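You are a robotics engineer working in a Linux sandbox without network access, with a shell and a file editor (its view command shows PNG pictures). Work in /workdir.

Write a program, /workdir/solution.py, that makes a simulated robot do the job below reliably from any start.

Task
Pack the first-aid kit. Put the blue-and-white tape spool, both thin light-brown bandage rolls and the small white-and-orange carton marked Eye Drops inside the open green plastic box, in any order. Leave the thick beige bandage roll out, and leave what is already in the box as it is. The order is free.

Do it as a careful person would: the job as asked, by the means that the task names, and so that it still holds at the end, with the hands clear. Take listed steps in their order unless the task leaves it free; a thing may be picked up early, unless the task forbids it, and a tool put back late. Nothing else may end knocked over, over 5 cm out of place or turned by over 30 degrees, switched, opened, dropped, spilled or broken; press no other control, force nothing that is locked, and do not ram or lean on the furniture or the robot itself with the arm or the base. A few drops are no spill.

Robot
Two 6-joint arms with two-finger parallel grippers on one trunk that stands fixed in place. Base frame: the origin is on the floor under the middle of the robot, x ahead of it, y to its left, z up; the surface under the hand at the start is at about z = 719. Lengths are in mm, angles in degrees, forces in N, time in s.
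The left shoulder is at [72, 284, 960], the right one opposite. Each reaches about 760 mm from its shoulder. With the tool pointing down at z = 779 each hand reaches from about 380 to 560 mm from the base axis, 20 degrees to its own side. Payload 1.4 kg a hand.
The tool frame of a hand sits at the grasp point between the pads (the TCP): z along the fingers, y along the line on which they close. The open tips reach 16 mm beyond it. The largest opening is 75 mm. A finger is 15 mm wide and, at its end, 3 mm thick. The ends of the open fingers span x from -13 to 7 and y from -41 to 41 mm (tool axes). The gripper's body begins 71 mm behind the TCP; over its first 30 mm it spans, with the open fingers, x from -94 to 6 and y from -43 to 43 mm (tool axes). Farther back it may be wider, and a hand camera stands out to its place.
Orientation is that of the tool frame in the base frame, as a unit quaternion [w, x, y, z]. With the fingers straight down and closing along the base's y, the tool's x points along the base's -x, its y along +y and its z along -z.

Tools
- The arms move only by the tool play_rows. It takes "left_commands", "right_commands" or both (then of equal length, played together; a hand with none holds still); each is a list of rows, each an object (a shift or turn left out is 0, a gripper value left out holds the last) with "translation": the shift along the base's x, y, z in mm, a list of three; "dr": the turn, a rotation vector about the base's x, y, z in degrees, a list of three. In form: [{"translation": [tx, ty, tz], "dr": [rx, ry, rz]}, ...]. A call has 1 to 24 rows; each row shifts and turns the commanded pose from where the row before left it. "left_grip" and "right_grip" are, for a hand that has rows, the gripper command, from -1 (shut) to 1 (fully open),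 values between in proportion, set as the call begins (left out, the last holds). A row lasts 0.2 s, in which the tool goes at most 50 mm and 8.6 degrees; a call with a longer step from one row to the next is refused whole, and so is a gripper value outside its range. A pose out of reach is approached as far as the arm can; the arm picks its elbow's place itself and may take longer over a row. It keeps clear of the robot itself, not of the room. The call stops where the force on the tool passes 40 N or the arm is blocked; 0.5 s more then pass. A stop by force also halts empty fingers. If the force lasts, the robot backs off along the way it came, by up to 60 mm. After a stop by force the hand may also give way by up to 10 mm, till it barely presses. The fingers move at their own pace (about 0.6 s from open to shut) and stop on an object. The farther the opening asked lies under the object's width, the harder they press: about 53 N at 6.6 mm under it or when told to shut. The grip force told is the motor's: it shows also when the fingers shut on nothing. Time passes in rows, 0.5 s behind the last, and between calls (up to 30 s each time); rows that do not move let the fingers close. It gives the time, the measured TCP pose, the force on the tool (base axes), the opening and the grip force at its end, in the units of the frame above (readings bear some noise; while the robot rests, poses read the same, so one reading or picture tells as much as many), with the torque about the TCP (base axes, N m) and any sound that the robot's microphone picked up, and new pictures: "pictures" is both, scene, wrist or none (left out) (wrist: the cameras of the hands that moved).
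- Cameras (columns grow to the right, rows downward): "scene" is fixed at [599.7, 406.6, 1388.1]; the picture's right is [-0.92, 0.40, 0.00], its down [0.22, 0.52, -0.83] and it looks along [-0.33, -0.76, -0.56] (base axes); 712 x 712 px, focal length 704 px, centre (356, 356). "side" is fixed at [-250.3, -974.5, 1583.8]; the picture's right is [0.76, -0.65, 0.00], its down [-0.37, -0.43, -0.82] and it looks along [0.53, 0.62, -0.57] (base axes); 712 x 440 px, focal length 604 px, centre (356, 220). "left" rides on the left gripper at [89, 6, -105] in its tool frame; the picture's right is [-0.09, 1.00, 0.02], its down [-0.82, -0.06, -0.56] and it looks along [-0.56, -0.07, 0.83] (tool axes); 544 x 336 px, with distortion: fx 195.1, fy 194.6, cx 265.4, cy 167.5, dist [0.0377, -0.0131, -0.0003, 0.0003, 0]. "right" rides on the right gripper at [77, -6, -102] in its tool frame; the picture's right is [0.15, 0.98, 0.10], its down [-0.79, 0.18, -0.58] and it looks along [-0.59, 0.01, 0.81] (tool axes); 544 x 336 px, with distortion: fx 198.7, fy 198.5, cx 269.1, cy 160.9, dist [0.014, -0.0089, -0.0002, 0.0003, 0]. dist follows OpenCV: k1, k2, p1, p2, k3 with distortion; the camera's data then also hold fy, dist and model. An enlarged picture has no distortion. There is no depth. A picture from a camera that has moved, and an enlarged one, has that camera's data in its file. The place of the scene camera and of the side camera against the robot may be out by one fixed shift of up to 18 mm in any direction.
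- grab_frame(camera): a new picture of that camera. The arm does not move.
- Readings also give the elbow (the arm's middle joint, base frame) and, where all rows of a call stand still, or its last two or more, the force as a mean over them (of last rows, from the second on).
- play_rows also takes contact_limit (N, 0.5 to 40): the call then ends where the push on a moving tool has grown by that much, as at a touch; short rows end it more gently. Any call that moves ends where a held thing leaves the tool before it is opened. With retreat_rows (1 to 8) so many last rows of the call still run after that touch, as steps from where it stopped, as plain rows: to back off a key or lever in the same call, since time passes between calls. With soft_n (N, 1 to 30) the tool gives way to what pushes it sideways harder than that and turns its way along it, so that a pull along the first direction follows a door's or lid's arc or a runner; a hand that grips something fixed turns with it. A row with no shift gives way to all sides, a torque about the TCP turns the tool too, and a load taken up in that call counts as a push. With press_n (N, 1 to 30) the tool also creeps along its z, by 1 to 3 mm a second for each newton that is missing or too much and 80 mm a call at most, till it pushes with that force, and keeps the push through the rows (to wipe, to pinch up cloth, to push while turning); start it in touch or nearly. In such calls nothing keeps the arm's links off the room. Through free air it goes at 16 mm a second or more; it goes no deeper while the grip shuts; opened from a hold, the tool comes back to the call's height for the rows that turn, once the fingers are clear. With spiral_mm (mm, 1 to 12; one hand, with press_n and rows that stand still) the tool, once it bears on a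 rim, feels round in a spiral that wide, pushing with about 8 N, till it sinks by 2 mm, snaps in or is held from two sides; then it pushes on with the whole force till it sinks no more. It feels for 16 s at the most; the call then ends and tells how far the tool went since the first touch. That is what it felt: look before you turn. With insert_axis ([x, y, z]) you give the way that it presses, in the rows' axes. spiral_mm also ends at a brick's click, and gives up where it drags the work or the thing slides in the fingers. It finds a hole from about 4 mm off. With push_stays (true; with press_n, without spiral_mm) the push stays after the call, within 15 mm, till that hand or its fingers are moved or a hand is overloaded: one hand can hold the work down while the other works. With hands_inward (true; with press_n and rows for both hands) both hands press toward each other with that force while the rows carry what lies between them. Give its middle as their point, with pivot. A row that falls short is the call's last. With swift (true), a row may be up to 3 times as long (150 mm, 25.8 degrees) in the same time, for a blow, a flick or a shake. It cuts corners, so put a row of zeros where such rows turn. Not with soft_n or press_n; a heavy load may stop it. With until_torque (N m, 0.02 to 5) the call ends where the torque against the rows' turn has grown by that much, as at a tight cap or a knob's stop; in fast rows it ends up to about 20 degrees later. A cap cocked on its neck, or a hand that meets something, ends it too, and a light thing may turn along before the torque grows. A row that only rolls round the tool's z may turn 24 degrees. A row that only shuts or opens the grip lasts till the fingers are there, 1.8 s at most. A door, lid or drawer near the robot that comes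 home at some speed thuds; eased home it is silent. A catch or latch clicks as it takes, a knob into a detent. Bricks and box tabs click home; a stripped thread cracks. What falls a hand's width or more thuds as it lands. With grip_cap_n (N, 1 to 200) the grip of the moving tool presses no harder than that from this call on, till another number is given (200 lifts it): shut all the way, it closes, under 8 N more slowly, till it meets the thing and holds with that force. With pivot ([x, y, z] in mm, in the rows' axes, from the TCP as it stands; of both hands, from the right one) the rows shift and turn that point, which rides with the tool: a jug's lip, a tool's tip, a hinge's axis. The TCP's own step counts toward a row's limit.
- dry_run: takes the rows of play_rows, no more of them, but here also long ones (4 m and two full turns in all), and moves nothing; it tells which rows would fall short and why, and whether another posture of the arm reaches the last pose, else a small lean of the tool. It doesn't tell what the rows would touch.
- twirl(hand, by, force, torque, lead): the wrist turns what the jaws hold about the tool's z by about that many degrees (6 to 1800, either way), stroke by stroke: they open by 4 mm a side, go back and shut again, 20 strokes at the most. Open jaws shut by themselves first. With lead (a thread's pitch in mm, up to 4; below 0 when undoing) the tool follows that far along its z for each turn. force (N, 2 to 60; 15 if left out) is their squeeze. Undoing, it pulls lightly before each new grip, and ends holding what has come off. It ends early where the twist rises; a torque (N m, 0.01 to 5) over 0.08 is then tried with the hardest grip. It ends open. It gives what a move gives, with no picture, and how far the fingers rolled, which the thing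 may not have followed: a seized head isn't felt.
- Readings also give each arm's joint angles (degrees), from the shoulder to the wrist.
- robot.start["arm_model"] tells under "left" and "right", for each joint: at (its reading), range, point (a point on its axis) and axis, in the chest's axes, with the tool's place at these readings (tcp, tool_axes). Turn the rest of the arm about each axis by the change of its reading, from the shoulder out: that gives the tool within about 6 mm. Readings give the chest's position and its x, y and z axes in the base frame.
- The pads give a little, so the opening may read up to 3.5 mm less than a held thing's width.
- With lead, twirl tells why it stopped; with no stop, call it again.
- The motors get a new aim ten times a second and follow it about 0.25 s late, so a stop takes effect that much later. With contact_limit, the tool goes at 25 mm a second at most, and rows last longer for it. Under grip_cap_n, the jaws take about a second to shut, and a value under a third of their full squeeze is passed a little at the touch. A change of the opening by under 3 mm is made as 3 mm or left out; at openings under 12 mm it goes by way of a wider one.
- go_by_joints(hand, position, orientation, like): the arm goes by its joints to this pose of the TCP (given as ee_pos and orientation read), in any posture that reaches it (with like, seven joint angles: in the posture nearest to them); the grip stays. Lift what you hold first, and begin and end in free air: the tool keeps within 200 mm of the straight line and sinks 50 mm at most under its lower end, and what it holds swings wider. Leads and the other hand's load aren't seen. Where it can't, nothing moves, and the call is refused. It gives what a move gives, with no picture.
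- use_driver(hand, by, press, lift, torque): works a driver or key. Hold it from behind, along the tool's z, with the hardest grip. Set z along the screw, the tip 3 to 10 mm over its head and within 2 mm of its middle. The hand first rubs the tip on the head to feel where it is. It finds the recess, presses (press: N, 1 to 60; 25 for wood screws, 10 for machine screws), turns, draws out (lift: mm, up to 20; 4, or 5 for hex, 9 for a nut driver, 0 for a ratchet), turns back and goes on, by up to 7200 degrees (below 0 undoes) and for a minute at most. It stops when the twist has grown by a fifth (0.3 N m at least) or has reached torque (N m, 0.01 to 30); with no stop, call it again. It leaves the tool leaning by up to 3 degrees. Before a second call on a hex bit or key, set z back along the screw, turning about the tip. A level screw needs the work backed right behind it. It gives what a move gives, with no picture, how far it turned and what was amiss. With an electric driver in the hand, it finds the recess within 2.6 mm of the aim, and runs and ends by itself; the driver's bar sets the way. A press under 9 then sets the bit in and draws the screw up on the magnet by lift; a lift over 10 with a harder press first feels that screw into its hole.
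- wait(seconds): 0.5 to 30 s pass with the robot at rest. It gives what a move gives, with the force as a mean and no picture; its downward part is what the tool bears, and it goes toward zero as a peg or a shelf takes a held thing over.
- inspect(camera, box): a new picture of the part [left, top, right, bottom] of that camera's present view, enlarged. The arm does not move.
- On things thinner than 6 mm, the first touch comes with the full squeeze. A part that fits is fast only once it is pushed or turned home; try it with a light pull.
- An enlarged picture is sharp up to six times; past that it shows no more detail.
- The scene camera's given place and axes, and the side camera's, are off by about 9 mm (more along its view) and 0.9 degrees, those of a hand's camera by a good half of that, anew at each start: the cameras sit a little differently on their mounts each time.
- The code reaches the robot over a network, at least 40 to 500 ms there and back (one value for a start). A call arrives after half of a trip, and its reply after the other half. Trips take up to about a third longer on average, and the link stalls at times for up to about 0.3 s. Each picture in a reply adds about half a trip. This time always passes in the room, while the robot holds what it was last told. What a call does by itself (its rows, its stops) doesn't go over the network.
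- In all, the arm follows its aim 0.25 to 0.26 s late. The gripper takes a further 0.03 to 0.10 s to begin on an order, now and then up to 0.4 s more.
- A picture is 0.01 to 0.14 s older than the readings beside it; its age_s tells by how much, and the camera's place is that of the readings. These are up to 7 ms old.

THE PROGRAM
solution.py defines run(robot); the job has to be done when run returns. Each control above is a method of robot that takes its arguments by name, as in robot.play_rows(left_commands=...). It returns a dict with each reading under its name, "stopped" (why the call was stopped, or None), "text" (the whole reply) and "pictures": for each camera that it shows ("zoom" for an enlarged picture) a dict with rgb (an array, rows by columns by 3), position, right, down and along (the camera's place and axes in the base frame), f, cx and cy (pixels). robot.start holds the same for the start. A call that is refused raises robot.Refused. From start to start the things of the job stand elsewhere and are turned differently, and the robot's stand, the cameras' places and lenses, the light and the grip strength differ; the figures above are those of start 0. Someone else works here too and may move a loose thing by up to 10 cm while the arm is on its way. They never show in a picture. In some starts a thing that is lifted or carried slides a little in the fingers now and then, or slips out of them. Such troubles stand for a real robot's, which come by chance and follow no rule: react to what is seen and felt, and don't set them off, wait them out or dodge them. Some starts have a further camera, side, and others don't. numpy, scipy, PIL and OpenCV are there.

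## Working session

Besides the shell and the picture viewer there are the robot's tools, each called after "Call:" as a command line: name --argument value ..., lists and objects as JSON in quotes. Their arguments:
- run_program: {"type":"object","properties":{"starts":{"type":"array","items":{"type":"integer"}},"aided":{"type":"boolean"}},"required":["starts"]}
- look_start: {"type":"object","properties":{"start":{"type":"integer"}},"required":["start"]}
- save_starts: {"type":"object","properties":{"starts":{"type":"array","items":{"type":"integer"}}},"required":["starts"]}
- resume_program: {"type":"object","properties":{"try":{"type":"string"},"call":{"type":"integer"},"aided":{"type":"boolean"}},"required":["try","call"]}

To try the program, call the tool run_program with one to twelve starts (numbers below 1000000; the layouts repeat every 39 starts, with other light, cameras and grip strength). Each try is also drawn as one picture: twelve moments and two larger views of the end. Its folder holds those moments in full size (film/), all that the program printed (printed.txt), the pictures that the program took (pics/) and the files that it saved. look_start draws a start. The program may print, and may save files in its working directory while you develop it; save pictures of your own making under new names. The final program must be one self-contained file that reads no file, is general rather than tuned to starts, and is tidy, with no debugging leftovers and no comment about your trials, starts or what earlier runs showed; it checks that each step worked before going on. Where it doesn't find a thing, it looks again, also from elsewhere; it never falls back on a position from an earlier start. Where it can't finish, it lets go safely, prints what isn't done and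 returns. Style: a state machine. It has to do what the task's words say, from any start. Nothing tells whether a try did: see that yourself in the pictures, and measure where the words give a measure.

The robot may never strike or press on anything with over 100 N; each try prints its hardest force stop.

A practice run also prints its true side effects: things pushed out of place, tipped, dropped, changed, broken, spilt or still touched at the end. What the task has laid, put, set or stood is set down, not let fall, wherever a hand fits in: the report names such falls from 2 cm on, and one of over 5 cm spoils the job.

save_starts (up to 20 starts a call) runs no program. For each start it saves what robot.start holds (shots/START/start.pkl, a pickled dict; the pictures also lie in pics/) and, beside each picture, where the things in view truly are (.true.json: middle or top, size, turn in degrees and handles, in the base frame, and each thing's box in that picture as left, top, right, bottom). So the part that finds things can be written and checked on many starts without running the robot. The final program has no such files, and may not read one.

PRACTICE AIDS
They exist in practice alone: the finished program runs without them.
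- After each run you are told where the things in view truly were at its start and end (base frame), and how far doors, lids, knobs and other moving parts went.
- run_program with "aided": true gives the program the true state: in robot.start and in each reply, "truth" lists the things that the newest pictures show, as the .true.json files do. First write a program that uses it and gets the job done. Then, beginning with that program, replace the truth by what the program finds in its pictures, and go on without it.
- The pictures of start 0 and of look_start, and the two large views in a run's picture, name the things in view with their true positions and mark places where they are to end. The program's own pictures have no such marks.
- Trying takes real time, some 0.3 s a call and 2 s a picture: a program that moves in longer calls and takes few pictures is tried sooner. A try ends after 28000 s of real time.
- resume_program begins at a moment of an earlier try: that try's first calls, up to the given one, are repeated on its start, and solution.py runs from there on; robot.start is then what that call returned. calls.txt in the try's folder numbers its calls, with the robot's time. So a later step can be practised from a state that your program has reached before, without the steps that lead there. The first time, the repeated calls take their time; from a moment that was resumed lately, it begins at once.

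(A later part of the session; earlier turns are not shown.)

```bash
cd /workdir && cat src/e_plan.py
```

```text
# ---------------------------------------------------------------- the inside of the box

CELL = 3.0
INSIDE = np.r_[patch(52, 96, 24).reshape(-1, 3) + 20 * UP, LIP[:28:3]]


class Contents:
    """The height of what lies in the box. A sighting is a view from above and the box's pose in that view."""

    def __init__(self, sightings):
        self.cells = patch(*BOX_HALF, CELL)
        self.first = self.latest = sightings
        self.ground = self.measure(sightings)
        self.tippy = self.find_tippy(sightings)
        self.laid = np.zeros_like(self.ground)
        self.heights = self.taken = self.distances = None
        self.update(sightings)

    def measure(self, sightings):
        """The heights at which the views agree best, smoothed along rows and columns."""
        levels = np.arange(CELL, BOX_HEIGHT + CELL, CELL)
        bare = [green(view) * ramp(view.yellow, -0.05, 0.05) for view, _ in sightings]
        cost = np.dstack([self.mismatch(sightings, bare, level) + 0.0006 * level for level in levels])
        jump = np.minimum(0.015 * np.abs(levels[:, None] - levels), 0.45)
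        total = np.zeros_like(cost)
        for quarter in range(4):
            carried = 0.0
            for row, summed in zip(np.rot90(cost, quarter), np.rot90(total, quarter)):
                summed += row + carried
                carried = ((row + carried)[:, None] + jump).min(-1)
                carried -= carried.min(-1, keepdims=True)
        heights = ndimage.grey_closing(ndimage.grey_opening(ndimage.median_filter(levels[total.argmin(-1)], 3), 3), 4)
        return np.where(beyond_wall(self.cells) < 0, heights, 0)

    def mismatch(self, sightings, bare, level):
        """How much the views differ at each cell, or show the bare box there, were its top at this height."""
        rows, columns = self.cells.shape[:2]
        plane = lattice(*(span(1.5 * count - 0.5, 1) * CELL / 3 for count in (rows, columns)), [level])[:, :, 0]
        planes = [(view, box.carry(plane)) for view, box in sightings]
        flats = [(view.sample(view.colour, points), view.shows(points)) for view, points in planes]
        cost = sum(0.2 * (view.sample(image, points) > 0.3) * (level > CELL) for (view, points), image in zip(planes, bare))
        for (one, one_shows), (other, other_shows) in zip(flats, flats[1:] + flats[:1]):
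            difference = one - other
            difference -= np.median(difference[::4, ::4], (0, 1))
            difference[..., 2] -= cv2.GaussianBlur(difference[..., 2], (0, 0), 4)
            cost += np.where(one_shows & other_shows, np.minimum(1.5 * np.abs(difference).sum(-1), 0.4), 0.2)
        return cost.reshape(rows, 3, columns, 3).mean((1, 3)) / len(flats)

    def find_tippy(self, sightings):
        """How near each cell is to low (or unseen) things at the foot of the long walls, which a load would tip up."""
        planes = [(view, box.carry(self.cells + 8 * UP)) for view, box in sightings]
        bare = sum(view.sample((green(view) - 0.15) * view.free, points) for view, points in planes)
        covered = (bare <= 0) & (beyond_wall(self.cells) < 0)
        low = ndimage.maximum_filter(self.ground, 5) < 18
        return ndimage.gaussian_filter(1.0 * (covered & low & (np.abs(self.cells[..., 0]) > BOX_HALF[0] - 30)), 3)

    def changed(self, sightings, earlier):
        """The cells that look different now, however the views are shifted by a cell."""
        points = self.cells + (ndimage.uniform_filter(self.ground, 7)[..., None] + 18) * UP
        change = 0.0
        for view, box in sightings:
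            eye = box.local(view.camera.p)
            old_view, old_box = min(earlier, key=lambda old: length(old[1].local(old[0].camera.p) - eye))
            now = view.sample(cv2.blur(view.colour, (3, 3)), box.carry(points))
            then = old_view.sample(cv2.blur(old_view.colour, (3, 3)), old_box.carry(points))
            now -= np.median(now - then, (0, 1))
            differences = [np.abs(now - np.roll(then, (i, j), (0, 1))) @ [1.5, 1.5, 1] for i in (-1, 0, 1) for j in (-1, 0, 1)]
            shown = view.shows(box.carry(points)) & old_view.shows(old_box.carry(points))
            change += shown * ndimage.uniform_filter(np.minimum(differences, 0.8), (1, 3, 3)).min(0) / len(sightings)
        return ndimage.binary_opening((change > 0.42) & (beyond_wall(points) < 0), np.ones((5, 5)))

    def record(self, stance, pose):
        """Take note of a thing that was set down in this pose (box axes)."""
        local = pose.level().local(self.cells)[..., :2] / stance.size[:2]
        covered = (length(local) if stance.axis == "z" else np.abs(local).max(-1)) < 0.5
        self.laid[covered] = pose.p[2] + stance.size[2] / 2

    def update(self, sightings):
        """Add what has come into the box; tell the area that has changed since the last update."""
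        gain = self.changed(sightings, self.latest).sum() * CELL ** 2
        added = ndimage.binary_erosion(self.changed(sightings, self.first), iterations=2)
        self.latest = sightings
        self.taken = added | (self.laid > 0)
        self.heights = np.maximum(self.ground + 28 * added, self.laid)
        above = np.arange(0, 2 * BOX_HEIGHT, CELL) - self.heights[..., None]
        self.distances = np.where(above > 0, np.minimum(above, ndimage.distance_transform_edt(above > 0, CELL)),
                                  CELL - ndimage.distance_transform_edt(above <= 0, CELL))
        return gain

    def look_up(self, table, points):
        index = np.moveaxis((points - self.cells[0, 0]) / CELL, -1, 0)
        return ndimage.map_coordinates(table, index[:table.ndim], float, order=1, mode="nearest")

    def rolling_cost(self, places, rest, half):
        """A cost for how far rolls in these places can roll, for what they meet on the way, and for how far they fall."""
        lanes = lattice(span(90, 3), np.linspace(3 - half[0], half[0] - 3, 9), [0])[:, :, 0, [1, 0, 2]]
        points = places.carry(lanes.reshape(-1, 3)).reshape(-1, *lanes.shape)
        rise = self.look_up(self.heights, points).max(2) - rest[:, None]
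        chocked = self.look_up(self.laid, points).max(2) > rest[:, None]
        barred = ndimage.maximum_filter1d((rise > half[2]) | chocked | (beyond_wall(points) > 0).any(2), 9, 1)
        middle = len(lanes) // 2
        barred[:, middle] = False
        free = ~barred & (barred.cumsum(1) == barred[:, :middle].sum(1, keepdims=True))
        hazard = 80 * self.look_up(self.tippy, points).max(2) + 40 * ramp(rise, -14, -22)
        return 0.5 * np.maximum(3 * free.sum(1), 20) + (hazard * free).max(1)

    def resting_places(self, stance):
        """Level poses (box axes) in which a thing fits in, and a cost for each: low, flat, roomy spots are best."""
        half = stance.size / 2
        rolls = stance.axis == "x"
        foot = patch(*half[:2] + 7, CELL).reshape(-1, 3)
        beyond = length(foot) - half[0] if stance.axis == "z" else block_distance(foot[:, :2], half[:2])
        across = np.maximum(np.abs(foot[:, 1]) - 4, 0)
        belly = half[2] - np.sqrt(np.maximum(half[2] ** 2 - across ** 2, 0)) if rolls else 0
        supports = [(foot[:, :2] * signs > half[:2] * [0.3, 0.45]).all(1) & (beyond < 0) for signs in CUBE[::2, :2]]
        x, y, yaw = combinations(span(BOX_HALF[0], 4), span(BOX_HALF[1], 5), np.arange(0, 180, 10)).T
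        places = Pose(np.c_[x, y, np.full(len(x), half[2])], turn("Z", yaw))
        room = -beyond_wall(places.carry(stance.body() * [1, 1, 0])).max(1)
        places, room = places[room > 3], room[room > 3]
        feet = places.carry(foot)
        under = self.look_up(self.heights, feet)
        rest = (under - belly)[:, beyond < 1.5].max(1)
        cramped = (under - belly)[:, beyond < 7].max(1) - rest + 3 * np.maximum(8 - room, 0)
        wobble = np.maximum(rest - np.min([under[:, support].mean(1) for support in supports], 0) - 3, 0)
        on_edge = np.maximum(rest - under[:, length(foot) < 16].min(1) - 3, 0)
        stacked = ramp(self.look_up(self.taken, feet[:, beyond < 1.5]).mean(1), 0, 0.25)
        proud = np.maximum(rest + stance.size[2] + 5 - BOX_HEIGHT, 0)
        tippy = self.look_up(self.tippy, feet[:, (beyond < 0) & (belly < 1)]).max(1) * ramp(rest, 26, 18)
        raised = ramp(rest, 12, 24)
        costs = ((1.5 + 3 * raised) * wobble + 0.7 * on_edge + 0.3 * rest + 60 * raised + 0.3 * cramped + 50 * stacked
                 + 3 * proud + 120 * tippy)
        if rolls:
            costs += self.rolling_cost(places, rest, half)
        if not self.taken.any():
            costs -= 0.7 * feet[:, beyond < 0, 1].min(1)    # begin at the far end, to leave the free floor in one piece
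        return places.shifted(np.outer(rest, UP)), costs - costs.min()


# ---------------------------------------------------------------- choosing poses for the hand

PITCHES = np.arange(-35, 61, 5.0)
CARRY_HEIGHT = BOX_HEIGHT + 72
SCAN_HEIGHT = 300.0
DRAG_LENGTH = 30.0
DRAG_COST = 15.0
TRUNK = Pose(np.array([65.0, 0, 430]), np.eye(3)), np.array([118.0, 450, 432])
CLUTTER_HEIGHT = 48.0


@dataclass
class Hold:
    """A way to take hold of a thing: to grip it, or to drag it."""
    thing: Thing
    tool: Pose                  # in the base frame
    cost: float
    grip: Pose = None           # the tool in the axes of the gripped thing
    drag: np.ndarray = None     # the shift by which the thing is dragged


def cheapest(costs, surcharge):
    """The index with the least cost plus surcharge(indices), and that sum; the surcharge is reckoned lazily."""
    order = np.argsort(costs)
    best, least = None, np.inf
    for first in range(0, len(order), 1000):
        batch = order[first:first + 1000]
        if costs[batch[0]] >= least:
            break
        total = costs[batch] + surcharge(batch)
        if total.min() < least:
            best, least = batch[total.argmin()], total.min()
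    return best, least


def crowding(clearances, wanted, least):
    """A cost for the smallest of each row of clearances: zero from the wanted one up, infinite under the least."""
    clearance = clearances.min(-1)
    return np.where(clearance < least, np.inf, 40 * ramp(clearance, wanted, least) ** 2)


def room_cost(box, points, radii):
    """Keeps the hand off the robot's trunk, and out of the unseen space behind the box."""
    behind = BOX_HALF[1] + 60 - box.local(points)[..., 1]
    return crowding(np.minimum(block_distance(TRUNK[0].local(points), TRUNK[1]), behind) - radii, 30, 5)


def grip_pose(pitch, lean=0.0, height=3.0):
    """The tool in a thing's axes: fingers pitched toward its x, leaning round its x, pads this high over its middle."""
    axes = turn("XY", lean, 180 - pitch)
    return Pose(np.multiply.outer(height, UP) - axes @ PAD, axes)


def approach_opening(stance):
    return min(stance.size[1] + (16 if stance.axis == "z" else 24), FULL_OPENING)


def table_cost(arm, box, thing, neighbours, tools, opening):
    """Keeps the hand off the table on which the thing lies, and off the box and the thing's neighbours."""
    middles, radii = arm.spheres(opening)
    points = tools.carry(middles)
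    local = box.local(points)
    off_box = block_distance(np.maximum(np.stack([beyond_wall(local) + 50, local[..., 2]], -1), 0), [55, BOX_HEIGHT])
    off_table = points[..., 2] - thing.pose.p[2] + thing.stance.size[2] / 2
    cost = (room_cost(box, points, radii) + crowding(off_box - 1.3 * radii, 22, 0)
            + crowding((off_table - radii) / (1 + radii / 4), 4, 0))
    for other in neighbours:
        off_other = block_distance(other.pose.local(points), other.stance.size / 2)
        cost += np.minimum(crowding(off_other - radii, 6, -3), 60)
    return cost


def plan_grasp(arm, box, thing, neighbours, bias, pitch_costs):
    """The best way to grip the thing across its y, if there is one; bias(tools) adds to the costs."""
    stance = thing.stance
    yaws = np.arange(0, 360, 4 if stance.axis == "z" else 180)
    heights = [3] if stance.axis == "x" else [3, 7, 11]
    yaw, pitch, lean, height = combinations(yaws, np.arange(PITCHES[0], PITCHES[-1], 2.5), span(30, 5), heights).T
    tools = thing.pose.level() @ Pose(np.zeros(3), turn("Z", yaw)) @ grip_pose(pitch, lean, height)
    above = arm.within_reach(tools.shifted(CARRY_HEIGHT * UP), 490)
    costs = (arm.strain(tools) + arm.strain(above) + np.interp(pitch, PITCHES, pitch_costs) + bias(tools)
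             + 1.5 * height + lean ** 2 * (0.02 if stance.axis == "x" else 0.06) + 0.6 * stance.size[1])
    opening = approach_opening(stance)
    best, cost = cheapest(costs, lambda batch: table_cost(arm, box, thing, neighbours, tools[batch], opening))
    return None if best is None else Hold(thing, tools[best], cost, grip=grip_pose(pitch[best], 0, height[best]))


def plan_drag(arm, box, thing, neighbours, bias, drag):
    """The best way, if any, to lay the shut fingertips on the far half of a thing's top and drag it by this shift."""
    pitch, yaw, twist = combinations(np.arange(20, 66, 2.5), span(40, 5), [-90, -60, 60, 90]).T
    axes = turn("ZYXZ", heading(thing.pose.p - arm.base), 180 - pitch, yaw, twist)
    tools = Pose(thing.pose.p - 12 * drag / length(drag) + thing.stance.size[2] / 2 * UP - axes @ TIP, axes)
    costs = DRAG_COST + arm.strain(tools) + 0.2 * pitch + 10 * np.abs(axes[:, 2, 0]) + bias(tools)
    best, cost = cheapest(costs, lambda batch: sum(
        table_cost(arm, box, thing, neighbours, poses[batch], 0) for poses in (tools, tools.shifted(drag))) / 2)
    return None if best is None else Hold(thing, tools[best], cost, drag=drag)


def plan_set_down(arm, box, contents, stance, places, grip, tips):
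    """The best tool pose (box axes) for setting down a thing held with this grip and tipped by one of the tips."""
    places, place_costs = places
    rolls = stance.axis == "x"
    yaw, lean, tip = combinations([0, 180], span(20, 10) if rolls else span(6, 6), tips).T
    grips = Pose(np.zeros(3), turn("ZXY", yaw, lean, tip)) @ grip
    grip_costs = 0.05 * tip ** 2 + lean ** 2 * (0.01 if rolls else 0.1)
    place, variant = combinations(np.argsort(place_costs)[:4000], np.arange(len(yaw))).T.astype(int)
    middles, radii = arm.spheres(stance.size[1] + 8)

    def surcharge(batch):
        tools = places[place[batch]] @ grips[variant[batch]]
        cost = arm.strain(box @ tools)
        able = np.isfinite(cost)
        local = tools[able].carry(middles)
        outside = beyond_wall(local)
        off_wall = block_distance(np.stack([outside - 5, local[..., 2]], -1), [5, BOX_HEIGHT])
        off_contents = np.where(outside > 0, local[..., 2] - CLUTTER_HEIGHT, contents.look_up(contents.distances, local))
        cost[able] += (room_cost(box, local @ box.R.T + box.p, radii) + crowding(off_wall - radii, 13, 1)
                       + crowding(off_contents - radii, 4, -4))
        return cost

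    best, cost = cheapest(place_costs[place] + grip_costs[variant], surcharge)
    return None if best is None else places[place[best]] @ grips[variant[best]], cost


def plan_views(arm, box, orbits):
    """Tool poses that all show the box's inside from high up, swung round it by the orbits (sideways and outward)."""
    points = box.carry(INSIDE)
    middle = points.mean(0)
    swing = heading(middle - arm.base)
    swings = [turn("ZXYZ", swing, sideways, outward, -swing) for sideways, outward in orbits]
    swings = [Pose(middle - axes @ middle, axes) for axes in swings]
    back, aside, yaw, lean, pitch = combinations(np.arange(0, 240, 30), span(30, 30), span(105, 15), span(30, 10),
                                                 np.arange(-30, 36, 5)).T
    axes = turn("ZXY", swing + yaw, lean, 180 - pitch)
    eyes = np.r_[middle[:2], box.p[2] + SCAN_HEIGHT] + np.c_[-back, aside] @ turn("Z", swing).T[:2]
    tools = Pose(eyes - axes @ arm.eye.p, axes)
    costs = (0.003 * length((eyes - middle) @ box.R * [2.5, 1, 0]) ** 2 + 0.05 * np.abs(lean) + 0.05 * np.abs(yaw)
             + np.max([arm.strain(swung @ tools) for swung in swings], 0))
    middles, radii = arm.spheres(FULL_OPENING)

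    def surcharge(batch):
        cost = 0.0
        for swung in swings:
            moved = swung @ tools[batch]
            hand = moved.carry(middles)
            cost += (300 * (1 - arm.sight.shows(moved.inverse().carry(points)).mean(1)) + room_cost(box, hand, radii)
                     + crowding(hand[..., 2] - radii - box.p[2] - BOX_HEIGHT, 50, 35))
        return cost / len(swings)

    best, _ = cheapest(costs, surcharge)
    return [] if best is None else [swung @ tools[best] for swung in swings]


def plan_lookout(arm, box, thing, above):
    """The tool pose over a thing, shifted as little as lets the hand camera see the thing and the table round it."""
    shifts = combinations(span(90, 10), span(90, 10), [0, 25, 50])
    tools = Pose(above.p + shifts, np.tile(above.R, (len(shifts), 1, 1)))
    half = thing.stance.size / 2
    points = thing.pose.carry(np.r_[thing.stance.body(), rounded_rectangle(*half[:2] + 30, 30, 0)])
    middles, radii = arm.spheres(FULL_OPENING)
    costs = (0.1 * length(shifts) + 150 * (1 - arm.sight.shows(tools.inverse().carry(points)).mean(1))
             + arm.strain(tools) + room_cost(box, tools.carry(middles), radii))
    return tools[costs.argmin()] if np.isfinite(costs.min()) else above


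def plan_sweep(arm, box):
    """Tool poses, high over the table, from which the hand camera sees all that the arm reaches."""
    swing, radius = np.array([(-35, 240), (10, 240), (50, 240), (45, 400), (15, 400), (-20, 400)]).T
    swing = -arm.outward * swing
    tools = Pose(arm.base + turn("Z", swing)[..., 0] * radius[:, None], turn("ZY", swing, 180))
    middles, radii = arm.spheres(FULL_OPENING)
    return [tool for tool in tools if box is None or np.isfinite(room_cost(box, tool.carry(middles), radii))]


def plan_parking(arm, box):
    """A folded pose in front of the arm's own shoulder, swung inward if the space behind the box calls for it."""
    swing = arm.outward * np.arange(0, -61, -10)
    tools = Pose(arm.base + turn("Z", swing) @ [200, 0, 30], turn("ZY", swing, 180))
    middles, radii = arm.spheres(FULL_OPENING)
    excess = (box.local(tools.carry(middles))[..., 1] + radii).max(1) - BOX_HALF[1]
    return tools[np.maximum(excess, 0).argmin()]
```

```bash
cd /workdir && cat src/f_job.py src/z_debug.py
```

```text
# ---------------------------------------------------------------- the job

NOMINAL_TABLE = np.array([450.0, 0, 719])
ORBITS = ((8, 0), (0, -12), (-8, 0))
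MOST_TRIES = 10     # attempts and searches for one thing
MOST_STEPS = 300
SPLAY = np.array([5.0, -3, 0])      # how the soft arm gives way as it sets a thing down, outward and sideways
AWKWARD = 115.0     # cost of a grip from which it may pay to drag the thing nearer first


class State(Enum):
    SURVEY = auto()
    SEEK_BOX = auto()
    SWEEP = auto()
    SCAN_BOX = auto()
    CHOOSE = auto()
    APPROACH = auto()
    AIM = auto()
    DRAG = auto()
    GRASP = auto()
    CARRY = auto()
    CHECK_BOX = auto()
    SET_DOWN = auto()
    PUT_BACK = auto()
    FINISH = auto()


class Packing:
    """The state machine. Each state is the method of the same name, which returns the next state."""

    def __init__(self, robot):
        self.robot = robot
        self.arm, self.idle = Arm(robot, "right"), Arm(robot, "left")
        self.box = None             # level pose of the box
        self.contents = None
        self.viewpoints = []        # tool poses from which the box is scanned where it now stands
        self.room = {}              # stance -> its resting places in the box, and the cost of each pitch of the fingers
        self.leads = []             # things seen outside the box, still to be looked at closely
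        self.missing = {kind: kind.count for kind in KINDS}
        self.tries = dict.fromkeys(KINDS, 0)
        self.searches = 0           # surveys and sweeps since a thing was last packed
        self.visits = Counter()     # how often each state was entered since a thing was last chosen
        self.thing = None           # the chosen thing
        self.neighbours = []
        self.hold = None
        self.bumps = []             # tool poses that were not reached since a thing was last packed
        self.carried = False        # whether it has been lifted, and so may be in the box
        self.target = None          # the tool pose in which it is set down, in box axes
        self.goal = None            # the same pose in the base frame

    def run(self):
        state = State.SURVEY
        for _ in range(MOST_STEPS):
            if state is State.FINISH:
                break
            self.visits[state] += 1
            state = getattr(self, state.name.lower())()
        self.finish()

    # ---- helpers

    def over(self, tool):
        """The tool pose, raised or lowered to where a held thing clears the box."""
        raised = Pose(np.r_[tool.p[:2], self.box.p[2] + CARRY_HEIGHT], tool.R)
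        return self.arm.within_reach(raised, LONGEST_STRETCH - 3)

    def travel(self, goal):
        """Rise clear of the box, then go to the goal; by way of the start pose if the direct way is barred."""
        arm = self.arm
        under = self.box.p[2] + CARRY_HEIGHT - arm.aim.p[2]
        if under > 15 and not arm.lift(under):
            return False
        return arm.move(goal) or (arm.move(arm.home) and arm.move(goal))

    def holding(self):
        return self.carried and self.arm.shut and self.arm.opening > 0.5 * self.thing.stance.size[1]

    def let_go(self):
        self.arm.ease_off()
        self.arm.open(self.thing.stance.size[1] + 10)

    def relocate(self, box):
        self.box, self.viewpoints = box, []

    def add_lead(self, thing):
        for lead in self.leads:
            if lead.kind is thing.kind and length(lead.pose.p - thing.pose.p) < 30:
                lead.score = max(lead.score, thing.score) + 0.1
                return
        self.leads.append(thing)

    def try_again(self):
        self.tries[self.thing.kind] += 1
        self.add_lead(self.thing)
        return State.CHOOSE

    def count_packed(self):
        self.missing[self.thing.kind] = max(self.missing[self.thing.kind] - 1, 0)
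        self.tries[self.thing.kind] = self.searches = 0
        self.carried, self.bumps = False, []

    def room_for(self, stance):
        if stance not in self.room:
            places = self.contents.resting_places(stance)
            costs = [plan_set_down(self.arm, self.box, self.contents, stance, places, grip_pose(pitch), [0])[1]
                     for pitch in PITCHES]
            tipping = 0.05 * (PITCHES[:, None] - PITCHES) ** 2
            self.room[stance] = places, np.minimum((costs + tipping).min(1), 300)
            self.note("pitch costs", np.round(costs))  #DBG
        return self.room[stance]

    def bias(self, tools):
        """Favours tool poses like the last chosen one, and shuns those in which the hand has met something."""
        cost = sum(40 * ramp(tools.angle_to(bump), 25, 5) for bump in self.bumps)
        return cost + (0.15 * np.minimum(tools.angle_to(self.hold.tool), 40) if self.hold else 0)

    def grasps(self, shift):
        """The ways to grip the chosen thing, were it shifted by this much."""
        ways = replace(self.thing, pose=self.thing.pose.shifted(shift)).ways()
        holds = [plan_grasp(self.arm, self.box, way, self.neighbours, self.bias, self.room_for(way.stance)[1])
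                 for way in ways]
        return [hold for hold in holds if hold]

    def drags(self, shifts):
        """The ways to drag the chosen thing, each charged with the cost of the grip that it leads to."""
        holds = [plan_drag(self.arm, self.box, self.thing, self.neighbours, self.bias, shift) for shift in shifts]
        for hold in filter(None, holds):
            hold.cost += min((grasp.cost for grasp in self.grasps(1.5 * hold.drag)), default=3 * AWKWARD)
            yield hold

    def plan(self):
        """Choose how to take hold of the thing, keeping near the last choice; tell whether there is a way."""
        last, holds = self.hold, self.grasps(0)
        offset = self.thing.pose.p - self.arm.base
        if last and not last.grip:
            holds += self.drags([last.drag])
        elif length(offset[:2]) > LONGEST_STRETCH and all(hold.cost > AWKWARD for hold in holds):
            holds += self.drags(-DRAG_LENGTH * turn("Z", heading(offset) + span(50, 25))[..., 0])
        self.hold = min(holds, key=lambda hold: hold.cost + 25 * bool(last and bool(hold.grip) != bool(last.grip)),
                        default=None)
        if self.hold:
            self.thing = self.hold.thing
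        self.note("grasp", self.hold and ([round(h.cost) for h in holds], self.thing.stance.size[1], 180 - to_rotvec(self.hold.grip.R)[1].round() % 360 if self.hold.grip else self.hold.drag, self.hold.tool.p, self.arm.posture(self.hold.tool)[1:5].round()))  #DBG
        return self.hold is not None

    # ---- states

    def survey(self):
        """Find the box and the things with the fixed cameras; after the first time, with the arm out of the way."""
        pictures = {name: picture for name, picture in self.robot.start["pictures"].items()
                    if name in ("scene", "side")}
        if self.box:
            self.travel(self.arm.home)
            pictures = {name: self.robot.grab_frame(camera=name)["pictures"][name] for name in pictures}
        views = [View(picture) for picture in pictures.values()]
        finds = [find_box(view, NOMINAL_TABLE, 700, [30, 30, 1, 1, 1, 10]) for view in views]
        best, support = max(finds, key=lambda found: found[1])
        if support > BOX_SURE and not (self.viewpoints and length(best.p - self.box.p) < 70):
            self.relocate(mean_pose([box for box, _ in finds if box and box.near(best, 70, 6)]).level())
        if not self.box:
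            return State.SEEK_BOX
        self.leads = []
        for view, (box, support) in zip(views, finds):
            box = box.level() if support > BOX_SURE else self.box
            balance_on_table(view, box)
            for kind in KINDS:
                for thing in loose_things(view, box, kind, box.carry(np.array([0, -170.0, 0])), 450, 1):
                    thing.pose = thing.pose.shifted(self.box.p - box.p)
                    self.add_lead(thing)
        if self.viewpoints:
            return State.CHOOSE
        if not self.contents:
            places = np.array([self.box.p] + [lead.pose.p for lead in self.leads if lead.score > SURE])
            self.arm, self.idle = sorted((self.arm, self.idle), key=lambda arm: length(places - arm.base).max())
        self.idle.move(plan_parking(self.idle, self.box))
        return State.CHECK_BOX

    def seek_box(self):
        """Look for the box with the hand camera."""
        for pose in plan_sweep(self.arm, None):
            self.arm.move(pose)
            box, support = find_box(self.arm.look(), NOMINAL_TABLE, 700, [30, 30, 10, 4, 4, 10])
            if support > BOX_SURE:
                self.relocate(box.level())
                return State.SURVEY
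        return State.FINISH

    def sweep(self):
        """Look for the missing things with the hand camera."""
        self.leads = [lead for lead in self.leads if lead.score > SURE]
        for pose in plan_sweep(self.arm, self.box):
            self.travel(pose)
            view = balance_on_table(self.arm.look(), self.box)
            for kind in filter(self.missing.get, KINDS):
                for thing in loose_things(view, self.box, kind, pose.carry(np.array([-60.0, 0, 0])), 260, 4):
                    self.add_lead(thing)
        return State.CHOOSE

    def scan_box(self):
        """Measure the box and its contents with the hand camera, and see whether the carried thing has joined them."""
        arm, sightings = self.arm, []
        if self.visits[State.SCAN_BOX] > 6:
            return State.FINISH
        self.viewpoints = self.viewpoints or plan_views(arm, self.box, ORBITS)
        for pose in self.viewpoints:
            self.travel(pose)
            arm.open(FULL_OPENING)
            view = arm.look()
            box, support = find_box(view, self.box.p, 200, [30, 30, 10, 4, 4, 10])
            self.note("scan", support, box and (box.p, to_rotvec(box.R @ self.box.R.T)))  #DBG
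            if support > BOX_SURE and length(box.p - self.box.p) > 40:
                self.relocate(box.level())
                return State.SCAN_BOX
            if support > BOX_SURE:
                sightings.append((view, box))
                tool = arm.read
        if len(sightings) < 2:
            self.viewpoints = []
            return State.SURVEY
        axes = mean_pose([box for _, box in sightings]).R
        sightings = [(view, fit_box(view, Pose(box.p, axes), [20, 20, 20, 0.1, 0.1, 0.3], (8, 4, 4))[0])
                     for view, box in sightings]
        box = arm.align(sightings[-1][1], tool, sightings[-1][1].level().R)
        self.contents = self.contents or Contents(sightings)
        self.box, self.room = box, {}
        gain = self.contents.update(sightings)
        self.note("gain", gain)  #DBG
        if self.carried:
            self.carried = False
            if gain < 0.25 * self.thing.stance.size[:2].prod():
                return self.try_again()
            self.count_packed()
        return State.CHOOSE

    def choose(self):
        """Pick the next lead, or search for one. When all is packed, one more survey shows if anything is left."""
        doubtful = LIKELY if self.searches else SURE
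        leads = [lead for lead in self.leads if lead.score > (doubtful if self.missing[lead.kind] else SURE + 0.15)]
        kinds = [kind for kind in KINDS
                 if self.tries[kind] < MOST_TRIES and (self.missing[kind] or any(lead.kind is kind for lead in leads))]
        if not kinds:
            self.searches += 1
            return State.SURVEY if self.searches == 1 else State.FINISH
        # The carton goes in between the rolls, so that it takes up the floor over which the second one could roll.
        kind = min(kinds, key=lambda kind: (self.tries[kind] // 4, -self.missing[kind]))
        leads = [lead for lead in leads if lead.kind is kind]
        if not leads:
            self.tries[kind] += 2
            self.searches += 1
            return State.SURVEY if self.searches % 2 else State.SWEEP
        self.thing = max(leads, key=lambda lead: lead.score)
        self.leads.remove(self.thing)
        self.visits.clear()
        self.neighbours, self.hold = [], None
        return State.APPROACH

    def approach(self):
        """Hover over the thing and find it with the hand camera, till the hand is over the place where it is."""
        if self.visits[State.APPROACH] > 6 or not self.plan():
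            return State.CHOOSE
        above, old = self.over(self.hold.tool), self.thing
        arrived = self.travel(plan_lookout(self.arm, self.box, old, above))
        self.arm.open(FULL_OPENING)
        view = balance_on_table(self.arm.look(), self.box)
        finds = [thing for kind in KINDS for thing in loose_things(view, self.box, kind, old.pose.p, 140, 4)]
        self.note("finds", [(t.kind.name[0], round(t.score, 2), t.pose.p, heading(t.pose.R[:, 0]).round()) for t in finds if t.kind is old.kind])  #DBG
        finds = [thing for thing in finds if thing.score > SURE]
        alike = [thing for thing in finds if thing.kind is old.kind]
        if not alike:
            return State.CHOOSE
        self.thing = max(alike, key=lambda thing: thing.score - length(thing.pose.p - old.pose.p) / 400)
        self.neighbours = [thing for thing in finds if length((thing.pose.p - self.thing.pose.p)[:2]) > 24]
        if not self.plan():
            return State.CHOOSE
        return State.AIM if arrived and above.near(self.over(self.hold.tool), 20, 15) else State.APPROACH

    def aim(self):
        """Look once more from just over the thing, to see that it is still there, and exactly where."""
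        arm, thing, planned = self.arm, self.thing, self.hold.tool
        lined_up = arm.pose.near(self.over(planned), 25, 15) or arm.move(self.over(planned))
        if not (lined_up and arm.hover(planned, thing.stance.size[2] + 16)):
            self.bumps.append(planned)
            return self.try_again()
        pose, support = refine(balance_on_table(arm.look(), self.box), thing)
        self.note("refine", support, thing.pose.local(pose.p), to_rotvec(thing.pose.R.T @ pose.R))  #DBG
        if support > 0.45 and length(pose.p - thing.pose.p) < 12:
            thing.pose = pose
        elif self.visits[State.AIM] == 1:
            return State.APPROACH
        if not self.plan() or not self.hold.tool.near(planned, 25, 20):
            return State.APPROACH
        return State.GRASP if self.hold.grip else State.DRAG

    def drag(self):
        """Lay the shut fingertips on a thing that is too far off to be gripped, and draw it nearer."""
        arm, tool = self.arm, self.hold.tool
        arm.open(0)
        if arm.trim(tool) and arm.lower(tool, 10, 9):
            arm.lower(tool, -10, 4)
            self.note("at drag", arm.read.p - tool.p)  #DBG
            arm.look()  #DBG
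            arm.move(arm.leaned(arm.aim, 1).shifted(self.hold.drag), step=3)
            arm.look()  #DBG
        return self.try_again()

    def grasp(self):
        """Lower the open fingers round the thing and shut them; their opening tells whether they hold it."""
        arm, thing, tool = self.arm, self.thing, self.hold.tool
        arm.open(approach_opening(thing.stance))
        if arm.trim(tool):
            arm.lower(tool, 0, 9)
        self.note("at grasp", arm.read.p - tool.p)  #DBG
        if length(arm.read.p - tool.p) > 9:
            self.bumps.append(tool)
            return self.try_again()
        arm.close(thing.kind.squeeze)
        if abs(arm.opening + 2 - thing.stance.size[1]) > 6:
            arm.open(max(approach_opening(thing.stance), arm.opening + 12))
            return self.try_again()
        self.carried = True
        self.leads = [lead for lead in self.leads if length(lead.pose.p - thing.pose.p) > 25]
        return State.CARRY

    def carry(self):
        """Take the thing over its place in the box, and measure from there where the box is."""
        arm, stance, grip = self.arm, self.thing.stance, self.hold.grip
        places, _ = self.room_for(stance)
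        self.target, _ = plan_set_down(arm, self.box, self.contents, stance, places, grip, span(30, 6))
        if self.target is None or self.visits[State.CARRY] > 5:
            return State.PUT_BACK
        self.note("set down", _, (self.target @ grip.inverse()).p, Rotation.from_matrix((self.target @ grip.inverse()).R).as_euler("ZXY", True).round(), self.arm.posture(self.box @ self.target)[1:5].round())  #DBG
        arrived = self.travel(self.over(self.box @ self.target))
        if not self.holding():
            return State.SCAN_BOX
        if not arrived:
            return State.CARRY
        view = arm.look()
        view.hide((arm.pose @ grip.inverse()).carry(1.2 * stance.body()))
        box, support = refit_box(view, self.box)
        self.note("refit", support, box.p - self.box.p, to_rotvec(box.R @ self.box.R.T))  #DBG
        if support < 2 * BOX_SURE and not self.visits[State.CHECK_BOX]:
            return State.CHECK_BOX
        if support < BOX_SURE:
            box = self.box
        way = self.target.p - box.local(arm.read.p)
        splay = turn("Z", heading(arm.read.p - arm.base)) @ SPLAY
        self.goal = Pose(arm.read.p + box.level().R @ way - splay, box.R @ self.target.R)
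        return State.SET_DOWN

    def check_box(self):
        """Draw back to where the whole box shows, and see whether it stands elsewhere than thought."""
        for pose in plan_views(self.arm, self.box, [(0, -6)]):
            self.travel(pose)
            box, support = find_box(self.arm.look(), self.box.p, 200, [30, 30, 10, 4, 4, 10])
            self.note("check", support, box and (box.p - self.box.p, to_rotvec(box.R @ self.box.R.T)))  #DBG
            if support < BOX_SURE:
                continue
            if not self.contents and box.near(self.box, 60, 10):
                # The fixed cameras tell turns better than the hand does, and the hand camera tells places better.
                box = self.arm.align(box, self.arm.read, self.box.R)
                for lead in self.leads:
                    lead.pose = lead.pose.shifted(box.p - self.box.p)
            self.relocate(box.level())
        return State.CARRY if self.holding() else State.SCAN_BOX

    def set_down(self):
        """Lower the thing till something bears it, and let go if that is about where it was meant to rest."""
        arm, goal = self.arm, self.goal
        entry = goal.shifted((self.box.p - goal.p) * [0.06, 0.06, 1] + (BOX_HEIGHT + 12) * UP)    # just inside the rim
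        if arm.hover(entry, 30) and arm.lower(entry, 3, 12) and arm.lower(goal, 10, 12):
            arm.lower(goal, -35, 5)
        self.note("touch", arm.slack, arm.read.p - goal.p)  #DBG
        arm.look()  #DBG
        if not self.holding():
            return State.SCAN_BOX
        reached = self.target.shifted((arm.read.p - goal.p) @ self.box.R)
        if reached.p[2] > self.target.p[2] + 22:
            places, costs = self.room_for(self.thing.stance)[0]
            costs += 30 * ramp(length(places.p - self.target.p), 50, 20)
            return State.CARRY
        self.contents.record(self.thing.stance, reached @ self.hold.grip.inverse())
        self.let_go()
        self.count_packed()
        return State.SCAN_BOX

    def put_back(self):
        """Set a thing that can't be packed down where it was taken from."""
        tool = self.hold.tool
        self.travel(self.over(tool))
        self.arm.hover(tool, 50)
        self.arm.lower(tool, -20, 5)
        self.let_go()
        return State.SCAN_BOX

    def finish(self):
        """Clear the hand, and tell what is not done."""
        if self.holding():
            self.put_back()
        if self.box:
            self.travel(self.arm.home)
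        else:
            print("The green box was not found.")
        for kind in filter(self.missing.get, KINDS):
            print(f"Not packed: {self.missing[kind]} x {kind.name}")


def run(robot):
    Packing(robot).run()
import pickle, time, traceback
np.set_printoptions(precision=1, suppress=True, linewidth=250, floatmode='fixed', legacy='1.25')
LOG = []
def say(*a):
    print(*[round(float(x), 2) if isinstance(x, (float, np.floating)) else x for x in a], file=open('log.txt', 'a'))
Packing.note = lambda self, *a: say('   #', *a)
class Spy:
    def __init__(s, r): s.r = r; s.start = r.start; s.Refused = r.Refused; s.job = None; s.n = 0; s.state = ''
    def __getattr__(s, name):
        def call(**kw):
            r = getattr(s.r, name)(**kw); s.n += 1; j = s.job
            if name == 'play_rows':
                h = 'left' if 'left_commands' in kw else 'right'; a = j.arm if j.arm.side == h else j.idle
                extra = [l for l in r['text'].split('\n') if l and not l.startswith(('left_', 'right_', 't:', 'chest', 'truth', 'left joints', 'right joints', 'stopped in'))]
                say(f"  {s.n} {h[0]} t={r['t']} n={len(kw[h+'_commands'])} p={np.array(r[h+'_ee_pos'])} lag={a.aim.p-r[h+'_ee_pos']} F={np.array(r[h+'_ft_force'])} o={r[h+'_opening']} g={r[h+'_gripper_force']}",
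                    *[f'{k}={v:.2f}' for k, v in kw.items() if 'commands' not in k], ('STOP ' + str(r['stopped'])) if r['stopped'] else '', ' | '.join(extra)[:400])
                LOG.append(dict(n=s.n, state=s.state, side=h, q=r[h+'_joint angles'], aim=(a.aim.p, a.aim.R), p=r[h+'_ee_pos'], F=r[h+'_ft_force']))
            for cam, pic in (r.get('pictures') or {}).items():
                say(f'  {s.n} picture {cam}')
                P = lambda x: None if x is None else (x.p.copy(), x.R.copy())
                LOG.append(dict(n=s.n, state=s.state, cam=cam, pic=pic, truth=r.get('truth'), eye=P(j.arm.eye), mount=P(j.arm.mount), lean=j.arm.lean.copy(), open=j.arm.opening,
                                box=P(j.box), kind=j.thing and j.thing.kind.name, stance=j.thing and j.thing.stance.size, thing=j.thing and P(j.thing.pose), grip=P(j.hold and j.hold.grip)))
            return r
        return call
def _wrap(name):
    f = getattr(Packing, name, None)
    def g(self):
        self.robot.state = name; t = time.process_time(); say('==', name, self.thing.kind.name if self.thing else '')
        r = f(self)
        if name == 'scan_box' and self.contents: say('   # lean', self.arm.lean, 'box', self.box.p); LOG.append(dict(n=self.robot.n, state='map', H=self.contents.heights, G=self.contents.ground))
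        if name == 'survey': say('   # leads', [(t.kind.name[:4], round(t.score, 2), t.pose.p) for t in self.leads])
        say('   cpu', time.process_time() - t)
        return r
    setattr(Packing, name, g)
for _s in State: _wrap(_s.name.lower())
NO_SIDE = False
def run(robot):
    if NO_SIDE: robot.start['pictures'].pop('side', None)
    spy = Spy(robot); spy.job = Packing(spy)
    try: spy.job.run()
    except Exception: say(traceback.format_exc()); print(traceback.format_exc()[-600:])
    pickle.dump(dict(log=LOG, start={k: v for k, v in robot.start.items()}), open('log.pkl', 'wb'))
```

```bash
cd /workdir/dev && ls; ls ../runs | tail -30; cat lib.py; echo ------; cat e50.py; echo -----; cat e51.py; echo ----; cat e44.py; echo; echo -----; cat rep.sh; cat ed.py
```

```text
brief.sh
build.sh
ds.py
e1.py
e10.py
e11.py
e12.py
e13.py
e14.py
e15.py
e16.py
e17.py
e18.py
e19.py
e2.py
e20.py
e21.py
e22.py
e23.py
e24.py
e3.py
e30.py
e31.py
e32.py
e33.py
e34.py
e35.py
e36.py
e37.py
e38.py
e39.py
e4.py
e40.py
e41.py
e42.py
e43.py
e44.py
e45.py
e46.py
e46.sh
e47.py
e48.py
e49.py
e5.py
e50.py
e51.py
e6.py
e7.py
e8.py
e9.py
ed.py
fx.py
kin.py
lib.py
maps.pkl
mont.py
p1.py
pe.py
rel.py
rep.sh
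res.py
show.py
summ.py
t1.py
t10.py
t2.py
t3.py
t4.py
t5.py
t6.py
t7.py
t8.py
t9.py
tr.py
vis0.py
when.py
014_start41
014_start43
014_start52
014_start54
015_start44
015_start45
015_start47
015_start48
015_start49
015_start50
015_start51
015_start52
016_start51
016_start53
016_start55
016_start56
016_start57
016_start58
016_start78
016_start79
016_start80
016_start81
017_start48
017_start56
017_start57
017_start58
017_start80
017_start82
017_start83
017_start84
import glob,sys
sys.path.insert(0,'/workdir/dev')
for _f in sorted(glob.glob('/workdir/src/[a-y]_*.py')): exec(compile(open(_f).read(),_f,'exec'))
from tr import *
from mont import mont
import time,pickle
np.set_printoptions(precision=1,suppress=True,linewidth=200,floatmode='fixed',sign=' ')
TN={'bandage roll':'bandage roll','eye-drop carton':'eye drop carton','tape spool':'tape spool'}
def draw(v,things,scale=1,box=None):
    im=cv2.resize(np.clip(v.rgb[...,::-1]*(110/np.median(v.rgb)),0,255).astype(np.uint8),None,fx=scale,fy=scale)
    for t in things:
        P=v.outline(t.pose.carry(t.stance.marked),40)[0];U=((v.project(P)+.5)*scale).astype(int)
        for u in U: cv2.circle(im,tuple(u),0,(0,255,255),-1)
        cv2.putText(im,f'{t.kind.name[0]}{t.score:.2f}',tuple(U.max(0)),0,.4,(0,255,0),1)
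    if box is not None:
        for u in ((v.project(v.outline(box.carry(LIP),120)[0])+.5)*scale).astype(int): cv2.circle(im,tuple(u),0,(255,0,255),-1)
    return im
def load(run):
    D=pickle.load(open(f'/workdir/runs/{run}/log.pkl','rb'));return D['log'],D['start']
def wview(e):
    """View of a logged wrist picture as the program saw it, and the tool pose"""
    v=View(e['pic']);A=Arm.__new__(Arm);A.side=e['cam'];A.base=np.array([60.,-300 if e['cam']=='right' else 300,960]);A.lean=e['lean'];A.eye=Pose(*e['eye']);A.opening=e['open']
    A.read=v.camera@Pose(*e['mount']).inverse();return A.mounted(v,A.pose),A.pose
KN={k.name:k for k in KINDS}
def grey(a): return cv2.cvtColor(np.clip(a*255,0,255).astype(np.uint8),8)
------
# position estimates of the things (approach, aim with several slacks) against the truth, in the arm's plane's axes
from lib import *
from fx import *
from ds import true_things
for pat in sys.argv[1:]:
  A={k:[] for k in 'bet'}
  for d in sorted(glob.glob(f'../runs/{pat}_*')):
    D,S=load(d[8:])
    for e in D:
        if e.get('cam') and e['state']=='aim' and e.get('truth'):
            v,tool=wview(e);K=KN[e['kind']];B=Pose(*e['box']);balance_on_table(v,B);o=Pose(*e['thing'])
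            c=[t for t in true_things(e['truth']) if t.kind is K and length(t.pose.p-o.p)<35]
            if not c: continue
            st=[s for s in (K.stances[0],K.stances[0].turned) if np.allclose(s.size,e['stance'])][0]
            Z=turn('Z',-heading(o.p-v.camera.p));image=np.dstack([K.contrast(v)]+[v.light*g for g in K.shading])
            r=[Z@(o.p-c[0].pose.p)]
            for sl in (1.5,4,10):
                p,s=fit(v,image,lambda at:v.outline(at.carry(st.marked)),o,[sl,max(sl,3),sl,1,1,2],(7,5,3,3));r.append(Z@(p.p-c[0].pose.p))
            A[K.name[0]].append(r)
  for k,x in A.items():
    x=np.array(x);print(pat,k,len(x),*[f'{x[:,i].mean(0)}±{x[:,i].std(0)}' for i in range(4)])
-----
from e49 import *
for tag,v,o,off,e,tt in samples(['017'],'et'):
    K=KN[e['kind']];st=[s for s in (K.stances[0],K.stances[0].turned) if np.allclose(s.size,e['stance'])][0]
    fr=v.free.copy();v.hide(o.carry(1.2*st.body()));B=Pose(*e['box']);b,s=refit_box(v,B);v.free=fr;T=boxpose(e['truth'])
    print(tag,e['stance'],'off',off,'refit',round(s,2),B.local(b.p),to_rotvec(B.R.T@b.R),'scanbox-true',T.local(B.p),'thing true-read',(np.array(tt['centre'])-o.p)@B.R)
    if e['stance'][1]>50 or len(ims)<2: ims.append(draw(v,[Thing(K,st,o)],1.5,b));lab.append(tag)
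mont(ims,'/workdir/view/a.png',2,None,lab)
----
# lookout shifts for offline plans
from lib import *
from e35 import R as RR,cached
for s in map(int,sys.argv[1:]):
    C=Contents(cached(RR[s%len(RR)]));C.changed=lambda a,b:C.ground<-1
    T=truth(s);b=named(T,'first-aid box')[0];J=Packing(type('R',(),dict(start=start(s))));J.note=lambda *a:0
    J.box=Pose(np.r_[b['centre'][:2],b['foot_top_z'][0]],turn('Z',b['yaw']));J.contents=C;print(s,end=': ');t0=time.time()
    for k in KINDS:
        for t in named(T,TN[k.name]):
            yaw=t['yaw'] if 'yaw' in t else heading(max(np.diff(t['corners'],axis=0)[:2],key=length))
            J.thing=Thing(k,k.stances[0],Pose(np.array(t['centre']),turn('Z',yaw)));J.hold=None;J.neighbours=[];J.room={}
            if not J.plan(): print(k.name,'NO GRASP',end=' | ');continue
            a=J.over(J.hold.tool);l=plan_lookout(J.arm,J.box,J.thing,a)
            P=J.thing.pose.carry(rounded_rectangle(*J.thing.stance.size[:2]/2+30,30,0));Q=J.thing.pose.carry(J.thing.stance.body())
            sh=lambda p,P:J.arm.sight.shows(p.local(P)[None]).mean()
            print(f"{k.name[0]} {(l.p-a.p).round().astype(int)} {sh(a,Q):.1f}/{sh(a,P):.1f}>{sh(l,Q):.1f}/{sh(l,P):.1f}",end=' | ')
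            if not J.hold.grip: continue
            S=J.thing.stance;tool,c2=plan_set_down(J.arm,J.box,C,S,J.room_for(S)[0],J.hold.grip,span(30,6))
            if not tool: continue
            o=tool@J.hold.grip.inverse();C.record(S,o);C.update(None)
    print(f'{time.time()-t0:.0f}s')

-----
python res.py $1; python fx.py $1 | sed -E 's/(; | )[a-z -]*(strip|cap|bottle|wrapper|wad): [0-9]+mm y-?[0-9] t-?[0-9]\b//g; s/^0.._start//'; python pe.py $1 | sed -E 's/ [lt]-?0//g'
def sub(f,*pairs):
    p='/workdir/src/'+f;s=open(p).read()
    for a,b in zip(pairs[::2],pairs[1::2]):
        if isinstance(a,tuple):
            i=s.index(a[0]);j=s.index(a[1],i+1) if a[1] else len(s);s=s[:i]+b+s[j:]
        else:
            assert s.count(a)==1,(s.count(a),a);s=s.replace(a,b)
    open(p,'w').write(s)
```

```bash
cd /workdir/dev && cat show.py; echo -----; cat e48.py; echo -----; cat brief.sh; echo ----; cat build.sh; cat e46.sh; nproc; df -h /workdir | tail -1
```

```text
# show.py RUN COLS WIDTH n... (mN = height map after call N; 'maps' = all last scan views + maps; state names allowed)
from lib import *
D=pickle.load(open(f'/workdir/runs/{sys.argv[1]}/log.pkl','rb'))['log'];ims=[];lab=[]
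def bright(rgb): return np.clip(rgb[...,::-1]*max(1,105/np.percentile(rgb,60)),0,255).astype(np.uint8)
def mapim(e):
    p=[x for x in D if 'pic' in x and x['n']<=e['n']][-1];v=View(p['pic']);B=find_box(v,p['box'][0],200,[30,30,10,4,4,10])[0]
    G=B.carry(patch(73,119,.75)+22*UP);o=bright(v.sample(v.rgb,G))
    return np.vstack([o,cv2.resize(cv2.applyColorMap((e['H']*3.4).astype(np.uint8),cv2.COLORMAP_TURBO),o.shape[1::-1],interpolation=0)])
for a in sys.argv[4:]:
    for e in D:
        if 'pic' in e and (a==str(e['n']) or a==e['state']): ims.append(bright(e['pic']['rgb']));lab.append(f"{e['n']} {e['state']}")
        if 'H' in e and a in('maps',f"m{e['n']}"): ims.append(mapim(e));lab.append(f"map {e['n']}")
mont(ims,'/workdir/view/a.png',int(sys.argv[2]),int(sys.argv[3]),lab)
-----
# grip offset: true centre of the held thing against the expected one (thing axes), corrected by the box's offset in the same picture
from lib import *
from fx import *
for pat in sys.argv[1:]:
  A={k:[] for k in 'bet'}
  for d in sorted(glob.glob(f'../runs/{pat}_*')):
    D,S=load(d[8:])
    for e in D:
        if e.get('cam') and e['state']=='carry' and e.get('truth') and named(e['truth'],'first-aid box'):
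            v,tool=wview(e);o=tool@Pose(*e['grip']).inverse();c=named(e['truth'],TN[e['kind']])
            if not c: continue
            t=np.array(max(c,key=lambda t:t['centre'][2])['centre'],float)
            v.hide(o.carry(1.2*CUBE*e['stance']/2));b,s=refit_box(v,Pose(*e['box']))
            if s>.8: A[e['kind'][0]].append(o.local(b.carry(boxpose(e['truth']).local(t))))
  for k,x in A.items():
    x=np.array(x);print(pat,k,len(x),'mean',x.mean(0),'sd',x.std(0),'x:',x[:,0].round().astype(int))
-----
#!/bin/bash
# brief.sh RUN [regex]
grep -E "${2:-== (appr|grasp|set_d)|STOP|touch|refit|set down|finds|# grasp|grip_cap|lean|Error}" /workdir/runs/$1/log.txt | sed -E 's/array\(//g; s/  */ /g; s/([0-9]\.[0-9])[0-9]{3,}/\1/g; s/right_//g; s/[][(),]//g' | cut -c1-${3:-150}
----
#!/bin/bash
cd /workdir
python - "$1" <<'PY'
import glob,sys
dbg=sys.argv[1]=='debug'
s='\n\n\n'.join(open(f).read().strip('\n') for f in sorted(glob.glob('src/[a-z]_*.py' if dbg else 'src/[a-y]_*.py')))+'\n'
if not dbg: s=''.join(l for l in s.splitlines(True) if '#DBG' not in l)
compile(s,'solution.py','exec');open('solution.py','w').write(s);print(s.count('\n'),'lines')
PY
O=b python e46.py 4 '015_*' '013_start2' > /tmp/a.txt & O=c python e46.py 4 '016_start[57]*' '014_start15' > /tmp/b.txt; wait; cat /tmp/a.txt /tmp/b.txt | sed 's/ l-\?0 / /g; s/ t-\?0 / /g; s/01._start//'
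python -c "
import cv2,numpy as np;cv2.imwrite('../view/a.png',np.vstack([cv2.imread('../view/b.png'),cv2.imread('../view/c.png')]))"
2
/dev/vda        252G  4.8G   77G   6% /
```

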